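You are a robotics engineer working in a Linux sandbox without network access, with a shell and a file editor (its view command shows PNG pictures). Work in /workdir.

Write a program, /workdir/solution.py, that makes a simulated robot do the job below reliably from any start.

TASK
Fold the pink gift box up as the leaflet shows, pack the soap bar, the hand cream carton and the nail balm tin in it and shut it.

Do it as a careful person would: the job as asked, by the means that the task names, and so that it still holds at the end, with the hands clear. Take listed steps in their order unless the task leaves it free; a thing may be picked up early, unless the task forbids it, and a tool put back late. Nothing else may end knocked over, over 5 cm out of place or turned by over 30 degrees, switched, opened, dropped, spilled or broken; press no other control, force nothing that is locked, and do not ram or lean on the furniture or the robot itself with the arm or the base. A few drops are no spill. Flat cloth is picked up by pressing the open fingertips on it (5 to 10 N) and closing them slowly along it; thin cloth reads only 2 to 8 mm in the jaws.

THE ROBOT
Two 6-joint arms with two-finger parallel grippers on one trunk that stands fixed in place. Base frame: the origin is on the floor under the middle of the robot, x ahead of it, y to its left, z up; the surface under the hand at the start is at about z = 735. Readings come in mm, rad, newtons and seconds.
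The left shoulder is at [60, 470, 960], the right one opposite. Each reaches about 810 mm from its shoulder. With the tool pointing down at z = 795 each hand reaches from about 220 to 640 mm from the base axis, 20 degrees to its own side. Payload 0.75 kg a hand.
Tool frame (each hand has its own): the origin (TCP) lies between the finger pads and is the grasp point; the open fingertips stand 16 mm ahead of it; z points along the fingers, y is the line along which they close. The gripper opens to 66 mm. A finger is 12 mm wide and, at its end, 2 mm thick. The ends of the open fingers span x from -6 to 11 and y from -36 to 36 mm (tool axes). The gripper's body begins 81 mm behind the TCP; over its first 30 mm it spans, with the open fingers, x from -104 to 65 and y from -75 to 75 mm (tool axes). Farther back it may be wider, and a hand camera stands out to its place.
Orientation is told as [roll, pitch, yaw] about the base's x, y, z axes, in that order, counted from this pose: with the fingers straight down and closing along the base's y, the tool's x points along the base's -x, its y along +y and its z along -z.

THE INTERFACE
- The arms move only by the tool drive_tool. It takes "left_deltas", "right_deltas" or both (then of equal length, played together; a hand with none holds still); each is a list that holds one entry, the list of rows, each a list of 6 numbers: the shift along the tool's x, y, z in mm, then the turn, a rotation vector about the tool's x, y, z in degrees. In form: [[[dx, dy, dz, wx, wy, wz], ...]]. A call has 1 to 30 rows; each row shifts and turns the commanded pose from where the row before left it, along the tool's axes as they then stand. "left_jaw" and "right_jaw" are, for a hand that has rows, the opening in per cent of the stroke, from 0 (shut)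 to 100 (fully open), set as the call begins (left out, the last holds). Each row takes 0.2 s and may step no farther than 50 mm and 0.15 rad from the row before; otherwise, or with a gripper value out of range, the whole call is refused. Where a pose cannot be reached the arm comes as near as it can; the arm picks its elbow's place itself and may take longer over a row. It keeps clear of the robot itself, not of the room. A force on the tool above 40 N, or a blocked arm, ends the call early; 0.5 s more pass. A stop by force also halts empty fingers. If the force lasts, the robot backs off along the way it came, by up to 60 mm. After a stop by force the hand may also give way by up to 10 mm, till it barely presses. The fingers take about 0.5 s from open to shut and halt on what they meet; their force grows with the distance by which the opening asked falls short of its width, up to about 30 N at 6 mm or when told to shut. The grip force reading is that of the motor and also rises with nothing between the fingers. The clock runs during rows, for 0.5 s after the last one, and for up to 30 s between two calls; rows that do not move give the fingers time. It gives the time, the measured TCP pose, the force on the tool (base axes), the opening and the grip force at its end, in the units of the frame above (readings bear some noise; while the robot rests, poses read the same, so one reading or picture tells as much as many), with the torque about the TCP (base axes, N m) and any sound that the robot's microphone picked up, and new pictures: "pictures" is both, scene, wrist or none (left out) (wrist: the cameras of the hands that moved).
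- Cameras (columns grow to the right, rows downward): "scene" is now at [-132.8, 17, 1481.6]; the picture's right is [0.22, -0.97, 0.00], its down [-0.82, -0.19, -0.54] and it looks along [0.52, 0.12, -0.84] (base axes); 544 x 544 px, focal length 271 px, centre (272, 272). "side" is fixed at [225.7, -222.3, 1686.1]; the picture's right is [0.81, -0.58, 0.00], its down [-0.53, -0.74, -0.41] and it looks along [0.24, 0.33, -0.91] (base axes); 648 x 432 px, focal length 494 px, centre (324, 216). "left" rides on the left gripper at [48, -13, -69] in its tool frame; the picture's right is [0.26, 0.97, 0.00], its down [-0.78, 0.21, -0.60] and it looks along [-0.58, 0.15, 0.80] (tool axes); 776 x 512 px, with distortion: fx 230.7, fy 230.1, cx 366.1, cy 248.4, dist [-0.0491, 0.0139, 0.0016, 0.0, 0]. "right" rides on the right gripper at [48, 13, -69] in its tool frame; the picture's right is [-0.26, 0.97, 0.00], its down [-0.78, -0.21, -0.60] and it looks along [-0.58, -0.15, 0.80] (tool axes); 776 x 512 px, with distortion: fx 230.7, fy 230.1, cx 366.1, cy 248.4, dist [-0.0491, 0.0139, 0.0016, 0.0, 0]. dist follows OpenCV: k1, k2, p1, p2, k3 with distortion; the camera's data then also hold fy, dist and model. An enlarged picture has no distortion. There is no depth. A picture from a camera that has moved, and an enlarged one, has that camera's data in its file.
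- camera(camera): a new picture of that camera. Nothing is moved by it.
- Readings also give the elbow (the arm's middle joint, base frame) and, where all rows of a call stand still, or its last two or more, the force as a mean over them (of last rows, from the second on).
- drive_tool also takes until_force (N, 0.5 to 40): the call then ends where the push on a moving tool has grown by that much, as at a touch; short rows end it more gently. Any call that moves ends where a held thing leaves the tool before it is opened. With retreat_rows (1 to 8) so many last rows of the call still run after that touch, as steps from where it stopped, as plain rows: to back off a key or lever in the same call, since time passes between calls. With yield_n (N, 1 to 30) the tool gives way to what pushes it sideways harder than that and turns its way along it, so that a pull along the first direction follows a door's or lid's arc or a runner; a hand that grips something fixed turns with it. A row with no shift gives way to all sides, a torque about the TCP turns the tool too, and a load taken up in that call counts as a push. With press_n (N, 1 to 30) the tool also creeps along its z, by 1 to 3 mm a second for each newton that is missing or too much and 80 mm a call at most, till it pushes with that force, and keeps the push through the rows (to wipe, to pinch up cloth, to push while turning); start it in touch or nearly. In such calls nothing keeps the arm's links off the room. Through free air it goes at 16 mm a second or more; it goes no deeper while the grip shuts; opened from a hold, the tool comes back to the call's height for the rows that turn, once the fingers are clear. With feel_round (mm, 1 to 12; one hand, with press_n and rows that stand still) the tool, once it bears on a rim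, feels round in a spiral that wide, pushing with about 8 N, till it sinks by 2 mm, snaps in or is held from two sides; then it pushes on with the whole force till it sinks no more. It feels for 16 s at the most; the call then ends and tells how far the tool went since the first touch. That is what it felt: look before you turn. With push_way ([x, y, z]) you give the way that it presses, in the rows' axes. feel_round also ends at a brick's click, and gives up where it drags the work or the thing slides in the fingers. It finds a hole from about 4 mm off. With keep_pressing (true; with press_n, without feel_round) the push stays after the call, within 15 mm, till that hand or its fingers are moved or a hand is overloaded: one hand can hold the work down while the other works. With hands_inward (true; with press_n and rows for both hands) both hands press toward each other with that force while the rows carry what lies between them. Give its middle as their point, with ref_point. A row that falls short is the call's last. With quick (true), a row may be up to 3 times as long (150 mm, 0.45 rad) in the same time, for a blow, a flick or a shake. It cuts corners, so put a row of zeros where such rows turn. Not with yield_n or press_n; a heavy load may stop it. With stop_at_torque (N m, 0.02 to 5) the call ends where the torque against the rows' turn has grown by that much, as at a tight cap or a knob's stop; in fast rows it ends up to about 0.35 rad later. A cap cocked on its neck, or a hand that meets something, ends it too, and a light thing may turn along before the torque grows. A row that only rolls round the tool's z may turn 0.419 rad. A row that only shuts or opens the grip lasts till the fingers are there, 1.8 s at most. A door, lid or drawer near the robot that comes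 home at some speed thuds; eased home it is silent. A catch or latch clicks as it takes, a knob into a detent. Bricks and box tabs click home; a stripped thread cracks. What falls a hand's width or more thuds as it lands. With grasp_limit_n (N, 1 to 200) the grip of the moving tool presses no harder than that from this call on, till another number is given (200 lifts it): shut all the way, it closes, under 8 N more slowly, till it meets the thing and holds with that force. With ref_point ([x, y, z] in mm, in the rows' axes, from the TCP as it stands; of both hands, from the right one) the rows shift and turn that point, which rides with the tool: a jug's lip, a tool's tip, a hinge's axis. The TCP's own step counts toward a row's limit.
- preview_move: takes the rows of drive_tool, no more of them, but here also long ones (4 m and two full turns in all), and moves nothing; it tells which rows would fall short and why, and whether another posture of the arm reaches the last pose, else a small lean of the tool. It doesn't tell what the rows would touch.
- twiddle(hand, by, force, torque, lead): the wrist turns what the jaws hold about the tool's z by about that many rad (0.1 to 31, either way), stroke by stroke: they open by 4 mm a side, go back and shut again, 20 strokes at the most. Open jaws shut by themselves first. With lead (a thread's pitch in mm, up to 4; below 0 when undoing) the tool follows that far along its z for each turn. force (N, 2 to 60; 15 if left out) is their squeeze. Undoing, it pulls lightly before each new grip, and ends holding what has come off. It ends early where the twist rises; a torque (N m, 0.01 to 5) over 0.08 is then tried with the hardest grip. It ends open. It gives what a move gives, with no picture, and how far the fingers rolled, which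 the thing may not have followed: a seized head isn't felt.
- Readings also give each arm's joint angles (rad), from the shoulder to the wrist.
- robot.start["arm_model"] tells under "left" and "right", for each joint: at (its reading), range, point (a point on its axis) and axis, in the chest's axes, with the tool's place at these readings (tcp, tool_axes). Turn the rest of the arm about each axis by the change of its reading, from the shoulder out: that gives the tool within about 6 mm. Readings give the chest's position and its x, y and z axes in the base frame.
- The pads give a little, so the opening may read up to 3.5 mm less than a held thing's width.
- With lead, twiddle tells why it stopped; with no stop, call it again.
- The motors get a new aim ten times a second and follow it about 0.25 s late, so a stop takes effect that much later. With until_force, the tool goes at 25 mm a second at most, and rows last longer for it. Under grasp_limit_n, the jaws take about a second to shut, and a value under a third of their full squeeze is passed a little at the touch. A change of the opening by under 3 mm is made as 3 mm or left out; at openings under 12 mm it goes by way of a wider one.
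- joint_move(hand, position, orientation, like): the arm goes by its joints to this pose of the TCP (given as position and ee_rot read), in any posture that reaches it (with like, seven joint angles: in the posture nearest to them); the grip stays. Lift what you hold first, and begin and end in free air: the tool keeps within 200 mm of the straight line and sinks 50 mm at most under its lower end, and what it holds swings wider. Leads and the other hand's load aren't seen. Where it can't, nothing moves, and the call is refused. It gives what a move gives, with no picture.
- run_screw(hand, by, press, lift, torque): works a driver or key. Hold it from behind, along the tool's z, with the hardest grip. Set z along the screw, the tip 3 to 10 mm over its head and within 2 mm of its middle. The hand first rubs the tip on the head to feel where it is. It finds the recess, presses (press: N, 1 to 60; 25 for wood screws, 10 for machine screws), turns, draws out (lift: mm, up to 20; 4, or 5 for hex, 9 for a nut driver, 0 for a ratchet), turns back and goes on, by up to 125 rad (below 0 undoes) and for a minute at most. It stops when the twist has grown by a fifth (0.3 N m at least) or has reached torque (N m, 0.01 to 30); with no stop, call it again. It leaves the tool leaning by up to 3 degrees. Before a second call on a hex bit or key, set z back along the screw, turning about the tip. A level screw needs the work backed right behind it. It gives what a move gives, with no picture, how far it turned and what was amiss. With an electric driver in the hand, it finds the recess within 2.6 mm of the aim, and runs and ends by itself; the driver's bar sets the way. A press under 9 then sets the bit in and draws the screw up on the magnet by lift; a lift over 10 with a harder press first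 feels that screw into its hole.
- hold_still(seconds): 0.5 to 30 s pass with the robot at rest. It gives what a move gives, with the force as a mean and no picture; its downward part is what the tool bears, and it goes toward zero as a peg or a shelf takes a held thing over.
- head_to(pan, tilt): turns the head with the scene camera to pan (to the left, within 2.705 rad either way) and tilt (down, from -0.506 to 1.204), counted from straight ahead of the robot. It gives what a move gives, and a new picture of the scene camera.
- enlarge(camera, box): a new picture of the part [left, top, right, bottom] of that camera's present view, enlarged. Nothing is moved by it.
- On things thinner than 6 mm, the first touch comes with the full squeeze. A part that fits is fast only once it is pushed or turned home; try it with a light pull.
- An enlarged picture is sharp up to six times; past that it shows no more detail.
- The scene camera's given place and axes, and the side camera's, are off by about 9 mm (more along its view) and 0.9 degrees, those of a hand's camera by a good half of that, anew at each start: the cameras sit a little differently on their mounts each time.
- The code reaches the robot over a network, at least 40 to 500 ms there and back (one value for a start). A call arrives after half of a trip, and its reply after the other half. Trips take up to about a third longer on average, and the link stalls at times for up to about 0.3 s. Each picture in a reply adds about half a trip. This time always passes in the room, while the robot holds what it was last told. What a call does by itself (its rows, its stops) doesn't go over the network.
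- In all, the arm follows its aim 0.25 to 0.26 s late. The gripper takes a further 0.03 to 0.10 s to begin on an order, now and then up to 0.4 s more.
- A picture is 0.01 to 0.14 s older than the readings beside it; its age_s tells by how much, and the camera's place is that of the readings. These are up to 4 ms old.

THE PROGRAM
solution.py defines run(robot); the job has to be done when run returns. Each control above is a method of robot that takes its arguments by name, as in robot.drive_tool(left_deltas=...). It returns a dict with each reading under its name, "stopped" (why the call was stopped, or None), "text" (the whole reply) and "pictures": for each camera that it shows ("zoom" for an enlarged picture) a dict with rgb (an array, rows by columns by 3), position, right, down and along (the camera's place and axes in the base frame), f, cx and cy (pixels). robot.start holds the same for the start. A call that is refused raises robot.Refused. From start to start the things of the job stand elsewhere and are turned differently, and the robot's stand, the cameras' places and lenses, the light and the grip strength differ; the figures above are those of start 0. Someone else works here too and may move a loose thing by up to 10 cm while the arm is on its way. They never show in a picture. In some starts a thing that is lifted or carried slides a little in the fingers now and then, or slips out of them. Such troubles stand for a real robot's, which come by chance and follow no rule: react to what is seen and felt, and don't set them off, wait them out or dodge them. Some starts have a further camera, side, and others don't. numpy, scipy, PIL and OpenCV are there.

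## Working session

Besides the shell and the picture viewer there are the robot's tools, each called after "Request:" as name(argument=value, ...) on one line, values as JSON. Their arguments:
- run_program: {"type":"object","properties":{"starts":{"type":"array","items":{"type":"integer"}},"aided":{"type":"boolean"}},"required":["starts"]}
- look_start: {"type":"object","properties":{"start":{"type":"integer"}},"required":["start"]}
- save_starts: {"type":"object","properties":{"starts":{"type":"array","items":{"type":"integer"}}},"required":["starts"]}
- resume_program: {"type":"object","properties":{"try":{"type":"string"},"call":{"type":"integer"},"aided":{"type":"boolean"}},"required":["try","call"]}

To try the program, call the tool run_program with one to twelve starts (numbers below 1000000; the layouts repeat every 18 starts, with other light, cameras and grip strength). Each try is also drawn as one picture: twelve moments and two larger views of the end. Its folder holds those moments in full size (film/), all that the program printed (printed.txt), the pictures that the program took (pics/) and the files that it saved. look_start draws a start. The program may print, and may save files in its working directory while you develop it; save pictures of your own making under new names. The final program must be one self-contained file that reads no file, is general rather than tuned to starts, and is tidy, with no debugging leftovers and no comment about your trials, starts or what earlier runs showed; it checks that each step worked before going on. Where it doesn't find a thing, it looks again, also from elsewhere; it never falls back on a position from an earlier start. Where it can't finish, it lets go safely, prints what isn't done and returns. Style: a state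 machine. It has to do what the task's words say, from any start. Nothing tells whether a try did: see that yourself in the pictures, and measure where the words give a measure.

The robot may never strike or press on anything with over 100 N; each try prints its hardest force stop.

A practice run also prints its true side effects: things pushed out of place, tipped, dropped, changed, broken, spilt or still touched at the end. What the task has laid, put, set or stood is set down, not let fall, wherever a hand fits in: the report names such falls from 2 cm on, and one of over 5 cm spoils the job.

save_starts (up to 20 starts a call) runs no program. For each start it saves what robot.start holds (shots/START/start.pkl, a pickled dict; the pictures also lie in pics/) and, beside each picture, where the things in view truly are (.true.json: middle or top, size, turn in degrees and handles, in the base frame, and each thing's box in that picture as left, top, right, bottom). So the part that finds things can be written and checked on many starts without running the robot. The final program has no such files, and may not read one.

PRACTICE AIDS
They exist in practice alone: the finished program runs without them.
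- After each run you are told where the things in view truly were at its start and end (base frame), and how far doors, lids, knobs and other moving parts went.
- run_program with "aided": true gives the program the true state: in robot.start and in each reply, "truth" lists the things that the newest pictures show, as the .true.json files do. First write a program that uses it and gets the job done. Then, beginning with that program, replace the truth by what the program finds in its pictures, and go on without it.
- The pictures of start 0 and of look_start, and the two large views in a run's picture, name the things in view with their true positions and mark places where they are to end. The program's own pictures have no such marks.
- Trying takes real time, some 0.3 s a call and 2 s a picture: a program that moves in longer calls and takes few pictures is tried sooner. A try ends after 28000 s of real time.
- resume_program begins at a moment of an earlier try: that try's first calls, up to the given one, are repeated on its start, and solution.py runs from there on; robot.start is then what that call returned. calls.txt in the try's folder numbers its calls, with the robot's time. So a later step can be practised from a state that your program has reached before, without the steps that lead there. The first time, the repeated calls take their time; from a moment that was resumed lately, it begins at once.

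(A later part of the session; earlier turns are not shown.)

```bash
cd /workdir; ls; wc -l src/*.py dev/*.py; cat mk.sh; cat src/a_base.py src/b_arm.py
```

```text
__pycache__
dev
mk.sh
pics
runs
sheet.py
shots
solution.py
src
start0
tmp
  125 src/a_base.py
  147 src/b_arm.py
  117 src/c_motion.py
   53 src/d_finger.py
  131 src/e_box.py
  192 src/f_plan.py
  103 dev/devkit.py
   17 dev/e1.py
   19 dev/e10.py
   17 dev/e11.py
   21 dev/e12.py
    4 dev/e13.py
   25 dev/e14.py
   13 dev/e15.py
    6 dev/e16.py
   16 dev/e2.py
   24 dev/e3.py
   21 dev/e4.py
   24 dev/e5.py
   20 dev/e6.py
   26 dev/e7.py
   19 dev/e8.py
   30 dev/e9.py
   25 dev/fake.py
   34 dev/kin.py
   51 dev/lib0.py
  165 dev/prim.py
 1445 total
#!/bin/bash
# mk.sh experiment.py [checkpoint.pkl]
cat src/[a-z]_*.py dev/devkit.py dev/prim.py $1 > solution.py
if [ -n "$2" ]; then python3 -c "
import base64,sys,re
f='$2'; n=re.search(r'_(\d+)\.pkl',f).group(1)
print('CK=',base64.b64encode(open(f,'rb').read())); print('CKN=',n); print(f,'call',n,file=sys.stderr)" >> solution.py; fi
python3 -m py_compile solution.py
import cv2
import numpy as np
from scipy.ndimage import map_coordinates
from scipy.optimize import least_squares
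from scipy.spatial import ConvexHull
from scipy.spatial.distance import cdist
from scipy.spatial.transform import Rotation

TABLE = 735.0
SIDES = ("left", "right")
UP = np.array([0.0, 0.0, 1.0])
TOOL_DOWN = np.diag([-1.0, 1.0, -1.0])


class Trouble(Exception):
    """A step could not be done."""


def vec(*values):
    return np.array(values, float)


def unit(v):
    return np.asarray(v, float) / np.linalg.norm(v, axis=-1, keepdims=True)


def cross(a, b):
    return vec(a[1] * b[2] - a[2] * b[1], a[2] * b[0] - a[0] * b[2], a[0] * b[1] - a[1] * b[0])


def rot(w):
    return cv2.Rodrigues(np.array(w, float))[0]


def rotvec(R):
    s = 0.5 * vec(R[2, 1] - R[1, 2], R[0, 2] - R[2, 0], R[1, 0] - R[0, 1])
    sine, cosine = np.linalg.norm(s), 0.5 * (np.trace(R) - 1)
    if cosine < -0.9:
        return Rotation.from_matrix(R).as_rotvec()
    return s if sine < 1e-9 else s / sine * np.arctan2(sine, cosine)


def turn(axis, degrees):
    return rot(unit(axis) * np.radians(degrees))


def sind(degrees):
    return np.sin(np.radians(degrees))


def cosd(degrees):
    return np.cos(np.radians(degrees))


class Pose:
    """A rigid placement: position p in mm and rotation R."""

    def __init__(self, p=(0, 0, 0), R=None):
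        self.p = np.array(p, float)
        self.R = np.eye(3) if R is None else np.array(R, float)

    def __matmul__(self, other):
        return Pose(self.p + self.R @ other.p, self.R @ other.R)

    def __call__(self, points):
        return np.asarray(points, float) @ self.R.T + self.p

    def inv(self):
        return Pose(-self.R.T @ self.p, self.R.T)

    def shifted(self, shift):
        return Pose(self.p + shift, self.R)

    def nudged(self, twist):
        return Pose(self.p + twist[:3], rot(twist[3:]) @ self.R)

    def twist_to(self, other):
        return np.r_[other.p - self.p, rotvec(other.R @ self.R.T)]


def pivot(point, axis, degrees):
    """The turn about an axis through a point."""
    R = turn(axis, degrees)
    return Pose(point - R @ point, R)


class View:
    """A picture with its lens and its place (axes: right, down, along)."""

    def __init__(self, picture, pose=None):
        self.rgb = picture["rgb"]
        self.size = self.rgb.shape[1::-1]
        self.focal = vec(picture["f"], picture.get("fy", picture["f"]))
        self.centre = vec(picture["cx"], picture["cy"])
        self.dist = picture.get("dist")
        axes = np.c_[picture["right"], picture["down"], picture["along"]]
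        self.pose = pose or Pose(picture["position"], Rotation.from_matrix(axes).as_matrix())
        smooth = cv2.GaussianBlur(self.rgb.astype(np.float32), (0, 0), 0.8)
        self.smooth = smooth
        self.light = smooth.mean(2)
        self.pink = (smooth[..., 0] + smooth[..., 2] - 2 * smooth[..., 1]) / (3 * self.light + 30)

    def project(self, points, pose=None):
        pose = pose or self.pose
        local = (np.asarray(points, float) - pose.p) @ pose.R
        xy = local[..., :2] / np.maximum(local[..., 2:], 1.0)
        if self.dist is not None:
            k1, k2, p1, p2, _ = self.dist
            x, y = xy[..., 0], xy[..., 1]
            r2 = x * x + y * y
            gain = 1 + k1 * r2 + k2 * r2 * r2
            xy = np.stack([x * gain + 2 * p1 * x * y + p2 * (r2 + 2 * x * x),
                           y * gain + 2 * p2 * x * y + p1 * (r2 + 2 * y * y)], -1)
        return xy * self.focal + self.centre

    def shows(self, points, pose=None, margin=2):
        pose = pose or self.pose
        local = (np.asarray(points, float) - pose.p) @ pose.R
        uv = self.project(points, pose)
        ahead = np.linalg.norm(local, axis=-1) < 2.6 * local[..., 2]
        return ahead & (uv > margin).all(-1) & (uv < np.array(self.size) - margin).all(-1)

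    @staticmethod
    def sample(image, uv):
        return map_coordinates(image, [uv[..., 1] - 0.5, uv[..., 0] - 0.5], order=1, mode="nearest")


# ---------------------------------------------------------------- arms

TIP = vec(3.5, 0, 16)
WRIST = vec(0, 0, -100)
FULL_GAP = 66.0
JOINTS = [0, 1, 3, 4, 5, 6]
STIFFNESS = vec(250, 250, 230, 50, 120, 30) * 1000.0
FRICTION_LAG = vec(2.9, 13, 7, 2.5, 3.5, 2.3) / 1000.0
ERROR_SPREAD = np.r_[[0.03] * 6, [8.0] * 3, [0.006] * 3, [0.004] * 4, [0.6] * 3, [0.005] * 3]


class Arm:
    """Kinematics of one arm, the errors of its readings and the friction lag of its joints."""

    def __init__(self, side, start):
        model = start["arm_model"][side]
        chest = Pose(start["chest position"], np.array(start["chest axes"]).T)
        self.side = side
        self.sign = 1 if side == "left" else -1
        self.zero = np.array(model["at"])[JOINTS]
        self.limits = np.array(model["range"])[JOINTS]
        self.pivots = chest(np.array(model["point"])[JOINTS])
        self.axes = unit(np.array(model["axis"])[JOINTS] @ chest.R.T)
        self.tool = chest @ Pose(model["tcp"], Rotation.from_matrix(np.array(model["tool_axes"]).T).as_matrix())
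        self.errors = np.zeros(len(ERROR_SPREAD))
        self.mount = None
        self.sightings = []
        self.droop = np.zeros(6)
        self.jaw = FULL_GAP
        self.read(start)
        self.rebase(self.reading)

    def read(self, reply):
        self.q = np.array(reply[self.side + "_joint angles"])[JOINTS]
        R = Rotation.from_euler("xyz", reply[self.side + "_ee_rot"]).as_matrix() @ TOOL_DOWN
        self.reading = Pose(reply[self.side + "_position"], R)
        self.gap = reply[self.side + "_finger_gap"]
        self.force = np.array(reply[self.side + "_wrist_force"])

    def rebase(self, aim):
        """Takes note of the pose from which the next rows count."""
        self.aim = aim
        self.q_goal = self.q.copy()
        self.heading = np.zeros(6)
        self.push = np.zeros(3)

    def frames(self, q):
        R, t = np.eye(3), np.zeros(3)
        pivots, axes = np.empty((6, 3)), np.empty((6, 3))
        for i in range(6):
            pivots[i], axes[i] = R @ self.pivots[i] + t, R @ self.axes[i]
            step = rot(self.axes[i] * (q[i] - self.zero[i]))
            t = t + R @ (self.pivots[i] - step @ self.pivots[i])
            R = R @ step
        return Pose(t, R) @ self.tool, pivots, axes

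    def jacobian(self, q):
        pose, pivots, axes = self.frames(q)
        return pose, np.vstack([np.cross(axes, pose.p - pivots).T, axes.T])

    def true_pose(self, q=None, errors=None):
        """Where the tool is at these joint readings, after offsets, sag and the stand's shift."""
        q = self.q if q is None else q
        errors = self.errors if errors is None else errors
        _, pivots, axes = self.frames(q)
        weight_at = pivots[5] * 0.9 + 0.1 * self.frames(q)[0].p
        levers = np.cross(weight_at - pivots[1:5], -UP)
        sag = (levers * axes[1:5]).sum(1) / vec(150, 150, 50, 50)
        pose = self.frames(q + errors[:6] + np.r_[0, errors[12:16] * sag, 0])[0]
        stand = rot(errors[9:12])
        return Pose(self.pivots[1] + errors[6:9] + stand @ (pose.p - self.pivots[1]), stand @ pose.R)

    def camera_pose(self, q=None, errors=None):
        errors = self.errors if errors is None else errors
        return self.true_pose(q, errors) @ self.mount.nudged(errors[16:])

    def solve(self, goal, q, true=True):
        """Joint readings for a pose, and by how many mm they miss it."""
        weights = vec(1, 1, 1, 200, 200, 200)
        q = np.array(q, float)
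        for _ in range(40):
            pose, J = self.jacobian(q)
            miss = (self.true_pose(q) if true else pose).twist_to(goal) * weights
            if np.abs(miss).max() < 0.03:
                break
            J = J * weights[:, None]
            step = np.linalg.solve(J.T @ J + 4 * np.eye(6), J.T @ miss)
            q = np.clip(q + step * min(1, 0.4 / np.abs(step).max()), self.limits[:, 0], self.limits[:, 1])
        return q, np.linalg.norm(miss)

    def postures(self, p, R):
        """Closed form for many true poses: readings for both bends of the wrist, and the wrist's distance."""
        upper, fore = self.pivots[2] - self.pivots[1], self.pivots[4] - self.pivots[2]
        a, b = np.linalg.norm(upper), np.linalg.norm(fore)
        bearing0, upper0, fore0 = np.arctan2(upper[1], upper[0]), np.arcsin(upper[2] / a), np.arcsin(fore[2] / b)
        stand = rot(self.errors[9:12])
        R = stand.T @ R
        d = (p - self.pivots[1] - self.errors[6:9]) @ stand - np.linalg.norm(self.tool.p - self.pivots[4]) * R[..., 2]
        span = np.linalg.norm(d, axis=-1)
        bearing, rise = np.arctan2(d[..., 1], d[..., 0]), np.arcsin(d[..., 2] / span)
        upper = rise + np.arccos(np.clip((a * a + span ** 2 - b * b) / (2 * a * span), -1, 1))
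        fore = rise - np.arccos(np.clip((b * b + span ** 2 - a * a) / (2 * b * span), -1, 1))

        def forearm(bearing, rise):
            ahead = np.stack([np.cos(bearing) * np.cos(rise), np.sin(bearing) * np.cos(rise), np.sin(rise)], -1)
            left = np.stack([-np.sin(bearing), np.cos(bearing), 0 * bearing], -1)
            return np.stack([ahead, left, np.cross(ahead, left)], -2)
        straight = forearm(bearing0, fore0) @ self.frames(np.r_[self.zero[:3], 0, 0, 0])[0].R
        M = forearm(bearing, fore) @ R @ straight.T
        q = np.stack([self.zero[0] - self.sign * (bearing - bearing0), self.zero[1] - (upper - upper0),
                      self.zero[2] - (fore - upper) + (fore0 - upper0),
                      -self.sign * np.arctan2(M[..., 1, 0], -M[..., 2, 0]), np.arccos(np.clip(M[..., 0, 0], -1, 1)),
                      -self.sign * np.arctan2(M[..., 0, 1], M[..., 0, 2])], -1)
        q = np.stack([q, q * vec(1, 1, 1, 1, -1, 1) + vec(0, 0, 0, np.pi, 0, np.pi)]) - self.errors[:6]
        return (q + np.pi) % (2 * np.pi) - np.pi, span

    def calibrate(self):
        """Fits the errors to the camera poses that were measured against the flat blank."""
        def misfit(x):
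            errors = x * ERROR_SPREAD
            parts = [weight @ self.camera_pose(q, errors).twist_to(pose) for q, pose, weight in self.sightings]
            return np.concatenate(parts + [x])
        fit = least_squares(misfit, self.errors / ERROR_SPREAD, loss="soft_l1", f_scale=2.0, max_nfev=12)
        self.errors = fit.x * ERROR_SPREAD
        return np.sqrt((fit.fun[:-len(ERROR_SPREAD)].reshape(-1, 6) ** 2).mean(1))

    def aims(self, path, pushes):
        """Poses to command, which lead the path by the friction lag and press with the given forces."""
        aims = []
        for q, push in zip(path, pushes):
            moving = np.abs(q - self.q_goal) > 0.0008
            self.heading = np.where(moving, np.sign(q - self.q_goal), self.heading)
            self.q_goal = np.where(moving, q, self.q_goal)
            pose, J = self.jacobian(q)
            lag = FRICTION_LAG * vec(1, 0.034 * np.linalg.norm((pose(WRIST) - self.pivots[1])[:2]) / 13, 1, 1, 1, 1)
            torque = J[:3].T @ push + J[3:].T @ cross(pose.R @ TIP, push)
            aims.append(self.frames(q + self.heading * lag + torque / STIFFNESS)[0].nudged(self.droop))
        self.q_goal, self.push = np.array(path[-1]), np.array(pushes[-1], float)
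        return aims

    def learn_droop(self, gain):
        """After a free move: takes up a share of what the tool still misses."""
        miss = self.frames(self.q)[0].twist_to(self.frames(self.q_goal)[0])
        if np.linalg.norm(miss[:3]) < 20:
            self.droop += gain * miss * vec(1, 1, 1, 0.5, 0.5, 0.5)
```

```bash
cd /workdir; cat src/c_motion.py src/d_finger.py src/e_box.py
```

```text
# ---------------------------------------------------------------- motion

JOINT_PACE = vec(1.6, 1.6, 1.3, 0.8, 0.8, 0.8)


def tool_pose(point, R, at=TIP):
    """The tool pose that puts the tool's point `at` on `point`."""
    return Pose(np.asarray(point, float) - R @ at, R)


class Motion:
    """Turns paths of true tool poses into the robot's rows."""

    def __init__(self, robot):
        self.robot = robot
        self.arms = {side: Arm(side, robot.start) for side in SIDES}
        self.reply = robot.start

    def note(self, reply):
        self.reply = reply
        for arm in self.arms.values():
            arm.read(reply)
        return reply

    def line(self, arm, poses, speed, q=None):
        """Joint readings along straight pieces through the poses, `speed` mm a row at the fingertips."""
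        q = arm.q_goal if q is None else q
        here, path = arm.true_pose(q), []
        for goal in poses:
            start, end, w = here(TIP), goal(TIP), rotvec(goal.R @ here.R.T)
            count = int(max(1, np.ceil(np.linalg.norm(end - start) / speed), np.ceil(np.linalg.norm(w) * 200 / max(speed, 10))))
            for share in np.arange(1, count + 1) / count:
                q, miss = arm.solve(tool_pose(start + (end - start) * share, rot(w * share) @ here.R), q)
                if miss > 3:
                    raise Trouble(f"the {arm.side} hand can't reach {np.round(end)}")
                path.append(q)
            here = goal
        return path

    def play(self, paths, pushes=None, jaws=None, rest=1, free=False, **options):
        """Runs joint paths of one or both arms together; pushes are forces in N, one or one a row."""
        pushes, jaws = pushes or {}, jaws or {}
        paths = {**{arm: [] for arm in jaws}, **paths}
        count = max(1, max(map(len, paths.values())), *(len(np.atleast_2d(p)) for p in pushes.values())) + rest
        aims = {}
        for arm, path in paths.items():
            path = list(path) + [path[-1] if len(path) else arm.q_goal] * (count - len(path))
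            push = np.atleast_2d(pushes.get(arm, arm.push))
            aims[arm] = arm.aims(path, np.vstack([push, np.repeat(push[-1:], count - len(push), 0)]))
        rows = {arm: [] for arm in paths}
        for i in range(count):
            steps = {arm: arm.aim.twist_to(aims[arm][i]) for arm in paths}
            parts = 1 + int(max(max(np.linalg.norm(s[:3]) / 48, np.linalg.norm(s[3:]) / 0.145) for s in steps.values()))
            for arm, step in steps.items():
                for _ in range(parts):
                    back = arm.aim.R.T
                    rows[arm].append(np.r_[back @ step[:3] / parts, np.degrees(back @ step[3:]) / parts].tolist())
                    arm.aim = arm.aim.nudged(step / parts)
        for first in range(0, len(next(iter(rows.values()))), 30):
            call = {arm.side + "_deltas": [rows[arm][first:first + 30]] for arm in paths}
            for arm, gap in jaws.items():
                call[arm.side + "_jaw"] = float(np.clip(100 * gap / FULL_GAP, 0, 100))
                arm.jaw = gap
            reply = self.note(self.robot.drive_tool(**call, **options))
            if reply["stopped"] or "out of reach" in reply["text"]:
                print("HALT", reply["stopped"], [l for l in reply["text"].split("\n") if "reach" in l])
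                for arm in paths:
                    arm.rebase(arm.reading)
                return False
        for arm in paths:
            if free and not arm.push.any():
                arm.learn_droop(0.5)
        return True

    def move(self, arm, *poses, speed=20, push=None, jaw=None, rest=1, free=False, **options):
        path = self.line(arm, poses, speed)
        if free and path and speed > 8:
            last = path[-2] if len(path) > 1 else arm.q_goal
            path[-1:] = [last + (path[-1] - last) * share for share in (0.55, 0.85, 1.0)]
        return self.play({arm: path}, None if push is None else {arm: push}, None if jaw is None else {arm: jaw},
                         rest, free, **options)

    def swing(self, goals, jaws=None):
        """Moves by the joints, which passes the wrist's awkward postures smoothly."""
        paths = {}
        for arm, q in goals.items():
            count = int(np.abs((q - arm.q_goal) * JOINT_PACE).max() / 0.075) + 3
            shares = 0.5 - 0.5 * np.cos(np.pi * np.arange(1, count + 1) / count)
            paths[arm] = [arm.q_goal + (q - arm.q_goal) * share for share in shares]
        return self.play(paths, {arm: np.zeros(3) for arm in goals}, jaws, free=True)

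    def settle(self, arm, goal, within=1.2, tries=4):
        """Corrects a free hand until its fingertips read close to the goal."""
        q = arm.solve(goal, arm.q)[0]
        for _ in range(tries):
            if np.linalg.norm(arm.true_pose()(TIP) - goal(TIP)) < within:
                break
            arm.q_goal = arm.q.copy()
            self.play({arm: [(q + arm.q) / 2, q]}, free=True)
        return np.linalg.norm(arm.true_pose()(TIP) - goal(TIP))

    def posture(self, arm, goal):
        """Joint readings for a pose with the elbow up and the wrist bent down, or None."""
        reach = goal(vec(0, 0, -200)) - arm.pivots[1]
        q = vec(0, 0.4, 1.6, 0, 1.0, 0)
        q[0] = -arm.sign * np.arctan2(reach[1], reach[0])
        roll = rotvec(arm.frames(q)[0].R.T @ rot(self.lean(arm.frames(q)[0].R[:, 2], goal.R[:, 2])).T @ goal.R)[2]
        q[5] = np.clip(roll * (arm.frames(q)[2][5] @ arm.frames(q)[0].R[:, 2]), -3.0, 3.0)
        q, miss = arm.solve(goal, q)
        return q if miss < 0.5 else None

    @staticmethod
    def lean(a, b):
        axis = cross(a, b)
        return axis / max(np.linalg.norm(axis), 1e-9) * np.arccos(np.clip(a @ b, -1, 1))


# ---------------------------------------------------------------- fingers in the hand cameras

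def finger_corners(finger, gap=FULL_GAP, length=34.0):
    """Corners of the last `length` mm of a finger (+1 or -1) in the tool frame, the tip's four first."""
    tip = [(x, y, 0) for y in (-0.42, 1.29) for x in (-1.37, 8.33)]
    flare = [(-0.35, 0.095), (0.24, 0.095), (-0.377, 0.43), (0.206, 0.43)]
    root = [(x + dx * length, y + dy * length, -length) for (x, y, _), (dx, dy) in zip(tip, flare)]
    return (np.array(tip + root) + (0, gap / 2, 16)) * (1, finger, 1)


def steepest(profile, offsets):
    """Per row: the height and the interpolated place of the profile's peak."""
    best = profile.argmax(1)
    rows, k = np.arange(len(best)), np.clip(best, 1, profile.shape[1] - 2)
    before, peak, after = profile[rows, k - 1], profile[rows, k], profile[rows, k + 1]
    fine = np.clip(0.5 * (before - after) / np.minimum(before - 2 * peak + after, -1e-9), -1, 1)
    return np.where(best == k, peak, 0), offsets[k] + fine * (offsets[1] - offsets[0])


def find_mount(picture, sign):
    """The hand camera's pose in the tool frame, from the outline of the open fingers."""
    along = unit(vec(-0.5778, 0.153 * sign, 0.8017))
    right = unit(cross(cross(along, vec(0.256 * sign, 0.9667, 0)), along))
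    nominal = Pose((47.5, -12.6 * sign, -69.4), np.c_[right, cross(along, right), along])
    view, x = View(picture, nominal), np.zeros(6)
    for radius in (36, 24, 12, 6, 3, 3):
        pose, points, normals = nominal.nudged(x), [], []
        for corners in (finger_corners(1), finger_corners(-1)):
            uv = view.project(corners, pose)
            hull = ConvexHull(uv).vertices
            for a, b in zip(hull, np.roll(hull, -1)):
                length = np.linalg.norm(uv[b] - uv[a])
                if min(a, b) < 4 and length > 5:
                    for share in np.linspace(2 / length, 1 - 2 / length, int(min(12, length / 2.5))):
                        points.append(corners[a] + (corners[b] - corners[a]) * share)
                        normals.append((uv[b] - uv[a])[::-1] * (1, -1) / length)
        points, normals = np.array(points), np.array(normals)
        offsets = np.arange(-radius - 3, radius + 3.1, 0.5)
        uv = view.project(points, pose)
        light = view.sample(view.light, uv[:, None] + offsets[:, None] * normals[:, None])
        rise, shift = steepest((light[:, 8:-4] - light[:, 4:-8]) * (light[:, :-12] < 100), offsets[6:-6])
        seen = rise > 20
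        edges = uv + shift[:, None] * normals

        def misfit(x):
            across = ((view.project(points, nominal.nudged(x)) - edges) * normals).sum(1)
            return np.r_[across[seen], x[:3] / 10, x[3:] / 0.015]
        fit = least_squares(misfit, x, loss="soft_l1" if radius > 6 else "cauchy", f_scale=max(0.5, radius / 8),
                            x_scale=[1, 1, 1, 0.005, 0.005, 0.005])
        x = fit.x
    return nominal.nudged(x), (np.abs(fit.fun[:-6]) < 0.7).sum() / len(points)


# ---------------------------------------------------------------- the blank
# Box frame: origin on the table under the floor's middle, x to the right, y toward the lid.

CARD = 1.5
HALF_X, HALF_Y, HEIGHT = 86.0, 59.5, 52.0


def both_halves(half):
    return half + [(-x, y) for x, y in reversed(half)]


def make_panels():
    """name: (parent, a point of the hinge, the hinge's axis, outline in the flat blank)."""
    panels = {
        "floor": (None, None, None, both_halves([(86, -59.5), (86, 59.5)])),
        "front": ("floor", (0, -59.5), (-1, 0), both_halves([(86, -111.5), (86, -59.5)])),
        "rim": ("front", (0, -111.5), (-1, 0), both_halves([(84.4, -116.2), (84.4, -111.5)])),
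        "inner": ("rim", (0, -116.2), (-1, 0), both_halves([(31, -167.1), (33, -169.2), (63, -169.2), (65, -167.1),
                                                             (82, -167.1), (84.4, -116.2)])),
        "back": ("floor", (0, 59.5), (1, 0), both_halves([(86, 59.5), (86, 111.5)])),
        "lid": ("back", (0, 111.5), (1, 0), both_halves([(82.6, 111.5), (82.6, 224)])),
        "flap": ("lid", (0, 224), (1, 0), both_halves([(78.5, 224), (66.6, 269.3)])),
    }
    for side, s in (("left", -1), ("right", 1)):
        def mirrored(outline, sy=1):
            return [(s * x, sy * y) for x, y in outline][::s * sy]
        ear = [(88, 57.2), (137.2, 57.2), (137.3, 96.2), (127.3, 116.4), (88, 116.4)]
        wing = [(82.6, 117.2), (92.5, 119.9), (100.4, 125.2), (107.6, 132.9), (115.9, 144.4), (127.6, 167.3),
                (127.6, 203), (82.6, 220.5)]
        wall = [(86, -57.2), (138.5, -57.2), (138.5, 57.2), (86, 57.2)]
        panels[side] = ("floor", (s * 86, 0), (0, -s), mirrored(wall))
        panels[side + " front ear"] = (side, (0, -57.2), (-1, 0), mirrored(ear, -1))
        panels[side + " back ear"] = (side, (0, 57.2), (1, 0), mirrored(ear))
        panels[side + " wing"] = ("lid", (s * 82.6, 0), (0, -s), mirrored(wing))
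    return panels


PANELS = make_panels()
OUTLINE = np.array(both_halves([
    (31, -167.1), (33, -169.2), (63, -169.2), (65, -167.1), (82, -167.1), (84.4, -116.6), (88, -116.4),
    (127.3, -116.4), (137.3, -96.2), (137.2, -57), (138.5, -57), (138.5, 57), (137.2, 57), (137.3, 96.2),
    (127.3, 116.4), (88, 116.4), (82.6, 117.2), (92.5, 119.9), (100.4, 125.2), (107.6, 132.9), (115.9, 144.4),
    (127.6, 167.3), (127.6, 203), (82.6, 220.5), (78.5, 224), (66.6, 269.3)]))


def outline_samples(polygon, step=4.0):
    """Points along a counter-clockwise polygon, clear of its corners, with the edges' directions."""
    points, directions = [], []
    for a, b in zip(polygon, np.roll(polygon, -1, 0)):
        length = np.linalg.norm(b - a)
        if length > 8:
            for share in np.linspace(2.5 / length, 1 - 2.5 / length, max(2, int(length / step))):
                points.append(a + (b - a) * share)
                directions.append((b - a) / length)
    return np.array(points), np.array(directions)


def box_pose(x, y, yaw):
    return Pose((x, y, TABLE), turn(UP, yaw))


def panel_points(outline):
    """Points on a panel: close together along its rim, wider apart inside."""
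    outline = np.array(outline, float)
    rim = [a + (b - a) * share for a, b in zip(outline, np.roll(outline, -1, 0))
           for share in np.arange(0, 1, 4 / max(4, np.linalg.norm(b - a)))]
    (x0, y0), (x1, y1) = outline.min(0), outline.max(0)
    inside = [(x, y) for x in np.arange(x0 + 5, x1, 9) for y in np.arange(y0 + 5, y1, 9)
              if cv2.pointPolygonTest(outline.astype(np.float32), (x, y), True) > 2]
    return np.c_[rim + inside, np.zeros(len(rim + inside))]


PANEL_POINTS = {name: panel_points(panel[3]) for name, panel in PANELS.items()}


class Carton:
    """The box: its place and the angle of each crease, from 0 (flat) to 90 degrees (folded)."""

    def __init__(self, pose, angles=None):
        self.pose = pose
        self.angles = dict(angles or dict.fromkeys(PANELS, 0.0))

    def bent(self, changes):
        return Carton(self.pose, {**self.angles, **changes})

    def frame(self, name):
        """Takes a panel's points of the flat blank to where they are now."""
        parent, point, axis, _ = PANELS[name]
        if parent is None:
            return self.pose @ Pose(UP * CARD / 2)
        return self.frame(parent) @ pivot(vec(*point, 0), vec(*axis, 0), self.angles[name])

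    def swing(self, name, degrees):
        """The motion of a panel whose crease turns by so much."""
        parent, point, axis, _ = PANELS[name]
        frame = self.frame(parent)
        return pivot(frame(vec(*point, 0)), frame.R @ vec(*axis, 0), degrees)

    def points(self, names=PANELS):
        return np.vstack([self.frame(name)(PANEL_POINTS[name]) for name in names] + [np.empty((0, 3))])


def fit_flat(view, box, radii):
    """The camera's pose from the flat blank's outline: pose, weight matrix, number of edge points met."""
    flat, directions = outline_samples(OUTLINE)
    points = box(np.c_[flat, np.full(len(flat), CARD)])
    onward = points + np.c_[directions, np.zeros(len(flat))] @ box.R.T
    x = np.zeros(6)
    for radius in radii:
        pose = view.pose.nudged(x)
        uv = view.project(points, pose)
        normals = unit(view.project(onward, pose) - uv + 1e-9)[:, ::-1] * (-1, 1)
        offsets = np.arange(-radius - 4, radius + 4.1, 0.5)
        lines = uv[:, None] + offsets[:, None] * normals[:, None]
        pink, light = view.sample(view.pink, lines), view.sample(view.light, lines)
        drop = (pink[:, 4:-12] + pink[:, 6:-10] - pink[:, 10:-6] - pink[:, 12:-4]) / 2
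        drop[(light[:, 16:] < 80) | (light[:, :-16] < 80)] = 0
        strength, shift = steepest(drop, offsets[8:-8])
        seen = (strength > 0.025) & view.shows(points, pose, radius + 4)
        edges = uv + shift[:, None] * normals

        def misfit(x):
            across = ((view.project(points[seen], view.pose.nudged(x)) - edges[seen]) * normals[seen]).sum(1)
            return np.r_[across, x[:3] / 30, x[3:] / 0.1]
        fit = least_squares(misfit, x, loss="soft_l1" if radius > 6 else "cauchy", f_scale=max(0.5, radius / 8),
                            x_scale=[1, 1, 1, 0.005, 0.005, 0.005])
        x = fit.x
    spread = 0.25 * np.linalg.inv(fit.jac.T @ fit.jac) + np.diag([0.3] * 3 + [0.001] * 3) ** 2
    return view.pose.nudged(x), np.linalg.cholesky(np.linalg.inv(spread)).T, int((np.abs(fit.fun[:-6]) < 1).sum())
```

```bash
cd /workdir; cat src/f_plan.py dev/devkit.py
```

```text
# ---------------------------------------------------------------- clearance and the choice of postures

class Solid:
    """A convex body."""

    def __init__(self, corners):
        self.corners = np.array(corners, float)
        self.planes = np.unique(ConvexHull(self.corners).equations.round(5), axis=0)

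    def distance(self, points):
        return (points @ self.planes[:, :3].T + self.planes[:, 3]).max(-1).min(initial=FAR)

    def edge_points(self, step):
        on = np.abs(self.corners @ self.planes[:, :3].T + self.planes[:, 3]) < 0.02
        return np.vstack([np.linspace(a, b, 2 + int(np.linalg.norm(b - a) / step))
                          for i, a in enumerate(self.corners) for j, b in enumerate(self.corners[:i])
                          if (on[i] & on[j]).sum() > 1])


def block(xs, ys, zs):
    return Solid([(x, y, z) for x in xs for y in ys for z in zs])


FAR = 60.0
FINGER = Solid(np.vstack([finger_corners(1, 0, 65), finger_corners(1, 0, 65)[4:] - (0, 0, 32)]))
BODY = [block((-32, 32), (-76, 76), (-125, -80)), block((-38, 38), (-38, 38), (-235, -80)),
        block((25, 66), (-30, 30), (-105, -62)), block((-118, -30), (-33, 33), (-142, -88))]
BODY_POINTS = np.vstack([part.edge_points(16) for part in BODY])
FINGER_POINTS = FINGER.edge_points(10)
PLATFORM = block((-400, 183), (-620, 620), (TABLE - 50, 836))
FOREARM = 42.0


def hand_points(gap):
    finger = FINGER_POINTS + (0, gap / 2, 0)
    return np.vstack([finger, finger * (1, -1, 1), BODY_POINTS])


def hand_distance(pose, gap, points, fingers=True):
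    """How far points are from the hand's body and, if asked, from its fingers."""
    local = (points - pose.p) @ pose.R
    local[:, 1] = np.abs(local[:, 1])
    local = local[(np.abs(local - (-25, 0, -110)) < (125, 105, 155)).all(1)]
    distance = min(part.distance(local) for part in BODY)
    return min(distance, FINGER.distance(local - (0, gap / 2, 0))) if fingers else distance


class Stage:
    """A moment of a planned move: the box as it is then and the panels that the fingers may touch."""

    def __init__(self, carton, touch=()):
        self.shunned = carton.points([name for name in PANELS if name not in touch])
        self.touched = carton.points(touch)


class Plan:
    """One way to do a move: an arm with one pose and one gap of the jaws for each stage."""

    def __init__(self, arm, poses, gaps, cost=0.0, **details):
        self.arm, self.poses, self.effort = arm, poses, cost
        self.gaps = np.broadcast_to(gaps, len(poses))
        self.path = self.cost = self.room = None
        self.__dict__.update(details)


class Planner(Motion):
    """Picks postures that reach well and keep clear, and travels between them."""

    def __init__(self, robot):
        super().__init__(robot)
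        self.carton = None
        self.fixtures = [PLATFORM]

    def other(self, arm):
        return self.arms["right" if arm.side == "left" else "left"]

    def forearm(self, arm, q):
        pivots = arm.frames(q)[1]
        return np.linspace(pivots[4], pivots[2], 7)

    def clearance(self, arm, q, pose, gap, stage, other=None):
        """The least spare room in mm; the fingers may come closer to the box and the table than the rest."""
        points, forearm = pose(hand_points(gap)), self.forearm(arm, q)
        body = points[-len(BODY_POINTS):]
        room = [body[:, 2].min() - TABLE - 6, min(fixture.distance(points) for fixture in self.fixtures) - 6,
                min(fixture.distance(forearm) for fixture in self.fixtures) - FOREARM + 10,
                hand_distance(pose, gap, stage.shunned) * 2 - 2,
                hand_distance(pose, gap, np.vstack([stage.shunned, stage.touched]), False) - 4,
                cdist(forearm, stage.shunned[::6]).min(initial=2 * FAR) - FOREARM]
        if other is not None:
            hand, links = other
            room += [hand_distance(pose, gap, hand) - 18, cdist(forearm, hand).min() - FOREARM - 18,
                     cdist(points, links).min() - FOREARM - 18, cdist(forearm, links).min() - 2 * FOREARM - 18]
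        return min(room)

    def bulk(self, arm, q=None):
        q = arm.q if q is None else q
        return arm.true_pose(q)(hand_points(arm.gap)), self.forearm(arm, q)

    def rank(self, plans):
        """Gives each plan its joint path and adds the cost of stretching and of a straight wrist; best first."""
        ranked = []
        for arm in self.arms.values():
            own = [plan for plan in plans if plan.arm is arm]
            if not own:
                continue
            q, span = arm.postures(np.array([[pose.p for pose in plan.poses] for plan in own]),
                                   np.array([[pose.R for pose in plan.poses] for plan in own]))
            q = np.unwrap(q, axis=2)
            spare = np.minimum(q - arm.limits[:, 0], arm.limits[:, 1] - q).min((2, 3))
            bend = np.abs(q[..., 4]).min(2)
            twist = np.abs(np.diff(q[..., 3], axis=2)).sum(2)
            cost = (np.maximum(0, span.max(1) - 540) / 25) ** 2 + (np.maximum(0, 0.65 - bend) / 0.2) ** 2 \
                + 0.6 * twist + 0.25 * np.abs(q[..., 3]).max(2) ** 2 + 0.5 * (q[..., 0, 4] < 0) + np.maximum(0, 0.4 - spare) * 4
            cost[(spare < 0.1) | (bend < 0.22) | (span.max(1) > 594)] = np.inf
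            for plan, paths, costs in zip(own, q.swapaxes(0, 1), cost.T):
                if np.isfinite(costs.min()):
                    plan.path, plan.cost = paths[costs.argmin()], plan.effort + costs.min()
                    ranked.append(plan)
        return sorted(ranked, key=lambda plan: plan.cost)

    def clear_plans(self, plans, stages, other=None, count=1):
        """The best few plans that keep clear of everything, the other hand's bulk included."""
        found = []
        for plan in self.rank(plans):
            if len(found) >= count and plan.cost >= found[count - 1].cost:
                break
            plan.room = FAR
            for i in np.argsort(-np.abs(np.arange(len(stages)) - len(stages) / 2.1)):
                plan.room = min(plan.room, self.clearance(plan.arm, plan.path[i], plan.poses[i], plan.gaps[i], stages[i], other))
                if plan.room < 0:
                    break
            else:
                plan.cost += (max(0, 14 - plan.room) / 7) ** 2
                found = sorted(found + [plan], key=lambda plan: plan.cost)
        return found[:count]

    def choose(self, plans, stages, what, other=None):
        found = self.clear_plans(plans, stages, other)
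        if not found:
            raise Trouble(f"no hand can get at {what}")
        return found[0]

    def swept(self, plan):
        """The bulk of a hand and its forearm over a whole plan."""
        return (np.vstack([pose(hand_points(gap))[i % 2::2] for i, (pose, gap) in enumerate(zip(plan.poses, plan.gaps))]),
                np.vstack([self.forearm(plan.arm, q) for q in plan.path]))

    def travel(self, arm, q, gap=None, load=0.0):
        """Goes to a posture by the joints, as high as it takes; `load` is how far a held thing stands out."""
        stage, other, widest = Stage(self.carton), self.bulk(self.other(arm)), max(arm.gap, gap or 0)

        def room(q):
            pose = arm.true_pose(q)
            tip = pose(TIP)
            spare = min(self.clearance(arm, q, pose, widest, stage, other), tip[2] - TABLE - 8)
            if load:
                spare = min(spare, cdist([tip], stage.shunned).min() - load, min(f.distance(tip[None]) for f in self.fixtures) - load)
            return spare

        def raised(q, height):
            return q - vec(0, height / max(300, np.linalg.norm(arm.frames(q)[0].p - arm.pivots[1])), 0, 0, 0, 0)
        start, best = arm.q_goal, (-np.inf, None)
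        wanted = min(25, room(start) - 1, room(q) - 1)
        for first, last in ((0, 0), (40, 40), (0, 90), (90, 0), (90, 90), (160, 60), (60, 160), (160, 160), (250, 250)):
            corners = [start, raised(start, first), raised(q, last), q]
            path = np.vstack([np.linspace(a, b, 2 + int(np.abs((b - a) * JOINT_PACE).max() / 0.08))[1:]
                              for a, b in zip(corners, corners[1:]) if (a != b).any()] + [q])
            best = max(best, (min(map(room, path)), path), key=lambda way: way[0])
            if best[0] >= wanted:
                break
        if best[0] < min(wanted, 0) - 3:
            raise Trouble(f"the {arm.side} hand finds no free way")
        return self.glide(arm, best[1], gap)

    def glide(self, arm, path, gap=None):
        """Follows a joint path, starting and ending gently."""
        path = np.vstack([arm.q_goal, path])
        way = np.r_[0, np.cumsum(np.abs(np.diff(path, axis=0) * JOINT_PACE).max(1) + 1e-9)]
        count = int(way[-1] / 0.085) + 3
        marks = way[-1] * (0.5 - 0.5 * np.cos(np.pi * np.arange(1, count + 1) / count))
        rows = np.stack([np.interp(marks, way, joint) for joint in path.T], 1)
        return self.play({arm: rows}, {arm: np.zeros(3)}, None if gap is None else {arm: gap}, free=True)

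    def park(self, arm):
        """Takes a hand out of the way and out of the pictures."""
        q = self.posture(arm, Pose((330, arm.sign * 420, 1000), TOOL_DOWN))
        q[5] = np.clip(arm.q_goal[5], -1.5, 1.5)
        if np.abs(q - arm.q_goal)[:3].max() > 0.1:
            self.travel(arm, q)


import pickle
np.set_printoptions(suppress=True,linewidth=200,precision=1)
NAMES={'pink gift box left side':'left','pink gift box right side':'right','pink gift box front wall':'front','pink gift box wall top':'rim','pink gift box inner wall':'inner','pink gift box back wall':'back','pink gift box lid':'lid','pink gift box lid flap':'flap','pink gift box left lid wing':'left wing','pink gift box right lid wing':'right wing','pink gift box left front ear':'left front ear','pink gift box right front ear':'right front ear','pink gift box left back ear':'left back ear','pink gift box right back ear':'right back ear'}
def true_box(reply):
    T={t['name']:t for t in reply.get('truth',[])}
    ang={NAMES[n]:t['now'] for n,t in T.items() if n in NAMES}
    b=T.get('pink gift box')
    return b,ang
def tool_R(box,yaw,lean_to=0,lean=0):
    "yaw 0: tool x toward box -y; fingers point toward box azimuth lean_to by lean"
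    R=turn(vec(sind(lean_to),-cosd(lean_to),0),lean)@turn(UP,yaw+90)@TOOL_DOWN
    return box.R@R
def lens(p):
    v=View(p); v.rgb=v.smooth=v.light=v.pink=None; return v
class Count:
    def __init__(s,r,n=0): s._r=r; s.n=n; s.start=r.start; s.Refused=r.Refused
    def __getattr__(s,k):
        f=getattr(s._r,k)
        def g(**kw): s.n+=1; return f(**kw)
        return g
def _plain(o,memo):
    if isinstance(o,dict): return {'__d':[(_plain(k,memo),_plain(v,memo)) for k,v in o.items()]}
    if isinstance(o,(list,tuple)): return type(o)(_plain(v,memo) for v in o)
    if type(o).__name__ in globals() and hasattr(o,'__dict__') and not isinstance(o,np.ndarray):
        if id(o) in memo: return {'__r':id(o)}
        memo[id(o)]=1
        return {'__c':type(o).__name__,'id':id(o),'v':_plain({k:v for k,v in o.__dict__.items() if k not in('robot','reply','out','rgb','smooth','light','pink')},memo)}
    return o
def _build(o,memo):
    if isinstance(o,dict):
        if '__d' in o: return {_build(k,memo):_build(v,memo) for k,v in o['__d']}
        if '__r' in o: return memo[o['__r']]
        x=memo[o['id']]=object.__new__(globals()[o['__c']]); x.__dict__.update(_build(o['v'],memo)); return x
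    if isinstance(o,(list,tuple)): return type(o)(_build(v,memo) for v in o)
    return o
def resume(robot):
    import base64
    m=object.__new__(Dev); m.__dict__.update(_build(pickle.loads(base64.b64decode(CK)),{})); m.robot=Count(robot,CKN); m.reply=robot.start; m.out=open('out.txt','w'); m.fixtures=[PLATFORM]; m.carton=getattr(m,'carton',None) or Carton(m.box); return m
class Dev(Planner):
    def __init__(s,robot):
        super().__init__(Count(robot)); s.cams={k:lens(robot.start['pictures'][k]) for k in('scene','side')}; s.L=s.arms['left']; s.R=s.arms['right']; s.out=open('out.txt','w')
    def say(s,*a): print(*a,file=s.out); s.out.flush()
    def park_q(s,arm): return s.posture(arm,Pose((330,arm.sign*400,980),TOOL_DOWN))
    def calib(s):
        for arm in s.arms.values():
            arm.mount,q=find_mount(s.robot.start['pictures'][arm.side],arm.sign)
        b,_=true_box(s.robot.start); P=np.array(POSES); k=np.argmin(np.abs(P[:,:2]-b['centre'][:2]).sum(1))
        s.box=box=box_pose(P[k,0],P[k,1],np.degrees(P[k,2])); s.carton=Carton(box)
        s.swing({a:s.park_q(a) for a in s.arms.values()})
        for arm in s.arms.values():
            d=np.degrees(np.arctan2(*(box.p-arm.pivots[1])[1::-1]))-np.degrees(P[k,2])
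            for (x,y,z),yaw,lt,ln in (((0,110,190),0,d,15 if arm.sign>0 else 35),((-arm.sign*30,70,110),-50*arm.sign,d,20),((arm.sign*10,90,120),50*arm.sign,d+60,25),((-arm.sign*50,60,110),0,d-60,25),((0,130,100),0,d,10),((60,40,130),20,d+30,30)):
                q=s.posture(arm,tool_pose(box((x,y,z)),tool_R(box,yaw,lt,ln)))
                if q is None or q[4]<0.25: s.say('skip',arm.side,x,y,z,q); continue
                s.swing({arm:q})
                v=View(s.robot.camera(camera=arm.side)['pictures'][arm.side],arm.camera_pose())
                pose,W,n=fit_flat(v,box,(30,20,12,6,3,3))
                arm.sightings.append((arm.q,pose,W)); e=arm.calibrate()
                s.say(arm.side,n,v.pose.twist_to(pose)[:3],e,(arm.q-q)*1000)
            s.swing({arm:s.park_q(arm)})
            s.say((arm.errors/ERROR_SPREAD),arm.droop)
    def dump(s,name):
        d={k:v for k,v in s.__dict__.items() if k not in('robot','reply','out')}
        open(f'ck_{name}_{s.robot.n}.pkl','wb').write(pickle.dumps(_plain(d,{})))
    def shot(s,tag='',cam='side',w=200,at=(0,30,20)):
        c=s.cams[cam]; u=c.project(s.box(at)); k=c.focal[0]/np.linalg.norm(s.box(at)-c.pose.p); h=w*k*c.size[1]/c.size[0]; w=w*k
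        u=np.clip(u,[w+1,h+1],np.array(c.size)-[w+1,h+1])
        r=s.robot.enlarge(camera=cam,box=[int(u[0]-w),int(u[1]-h),int(u[0]+w),int(u[1]+h)])
        b,ang=true_box(r)
        s.say(tag,'|',b and (b['centre'],b['yaw'],b['tilt']),{k:v for k,v in ang.items() if abs(v)>0.5})
        return r
    def tip(s,arm,at=TIP): return s.box.inv()(arm.true_pose()(at))
POSES=[[322.6542, 89.7177, -0.9133], [359.2501, 98.5343, -1.1374], [311.5915, 27.4133, -1.3888], [337.2598, 19.2706, -0.8961], [326.2471, 66.864, -0.9494], [343.6553, 33.2092, -1.2382], [333.7727, 70.3689, -0.9584], [329.5497, 217.1344, -0.5335], [326.5962, 226.9468, -0.966], [354.2162, 64.5819, -1.0117], [359.8326, -26.5564, -0.8777], [337.3098, 142.2777, -0.4513], [261.3836, 169.7177, -0.8503], [274.2034, 148.5849, -1.4049], [279.7234, -8.7714, -1.8111], [359.7877, 235.8676, -0.9612], [316.0995, 255.331, -1.1564], [334.6753, 166.4034, -0.8915]]
def wshot(m,arm,tag=''):
    r=m.robot.camera(camera=arm.side); b,ang=true_box(r)
    m.say(tag,'|',b and (b['centre'],b['yaw'],b['tilt']),{k:v for k,v in ang.items() if abs(v)>0.15})
    return ang

def truth_carton(reply,old):
    T={t['name']:t for t in reply.get('truth',[])}
    b,ang=true_box(reply)
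    c=Carton(old.pose,{**old.angles,**ang}); obs=[]
    for n,t in T.items():
        if n in NAMES:
            k=NAMES[n]; o=np.array(PANELS[k][3]); mid=(o.min(0)+o.max(0))/2
            if k in('front','back','lid','left','right') or 'ear' in k:
                obs.append((c.pose.inv()(c.frame(k)(vec(*mid,0))),vec(*t['centre'])))
    if len(obs)<2: return c
    A,B=np.array(obs).swapaxes(0,1)
    y0=np.degrees(np.arctan2(old.pose.R[1,0],old.pose.R[0,0]))
    f=least_squares(lambda x:(box_pose(*x)(A)-B)[:,:2].ravel(),[old.pose.p[0],old.pose.p[1],y0])
    c.pose=box_pose(*f.x); return c
def look(m,tag='',cam='scene',w=230,at=(0,30,40)):
    m.box=m.carton.pose
    c=m.cams[cam]; u=c.project(m.box(at)); k=c.focal[0]/np.linalg.norm(m.box(at)-c.pose.p); h=w*k*c.size[1]/c.size[0]; w=w*k
    u=np.clip(u,[w+1,h+1],np.array(c.size)-[w+1,h+1])
    r=m.robot.enlarge(camera=cam,box=[int(u[0]-w),int(u[1]-h),int(u[0]+w),int(u[1]+h)])
    new=truth_carton(r,m.carton); d=m.carton.pose.inv()@new.pose; b,_=true_box(r)
    m.say(tag,'| moved',d.p[:2],np.degrees(rotvec(d.R))[2].round(1),'tilt',b and b['tilt'],{k:v for k,v in new.angles.items() if abs(v)>0.5})
    m.carton=new; m.box=new.pose
    return r
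```

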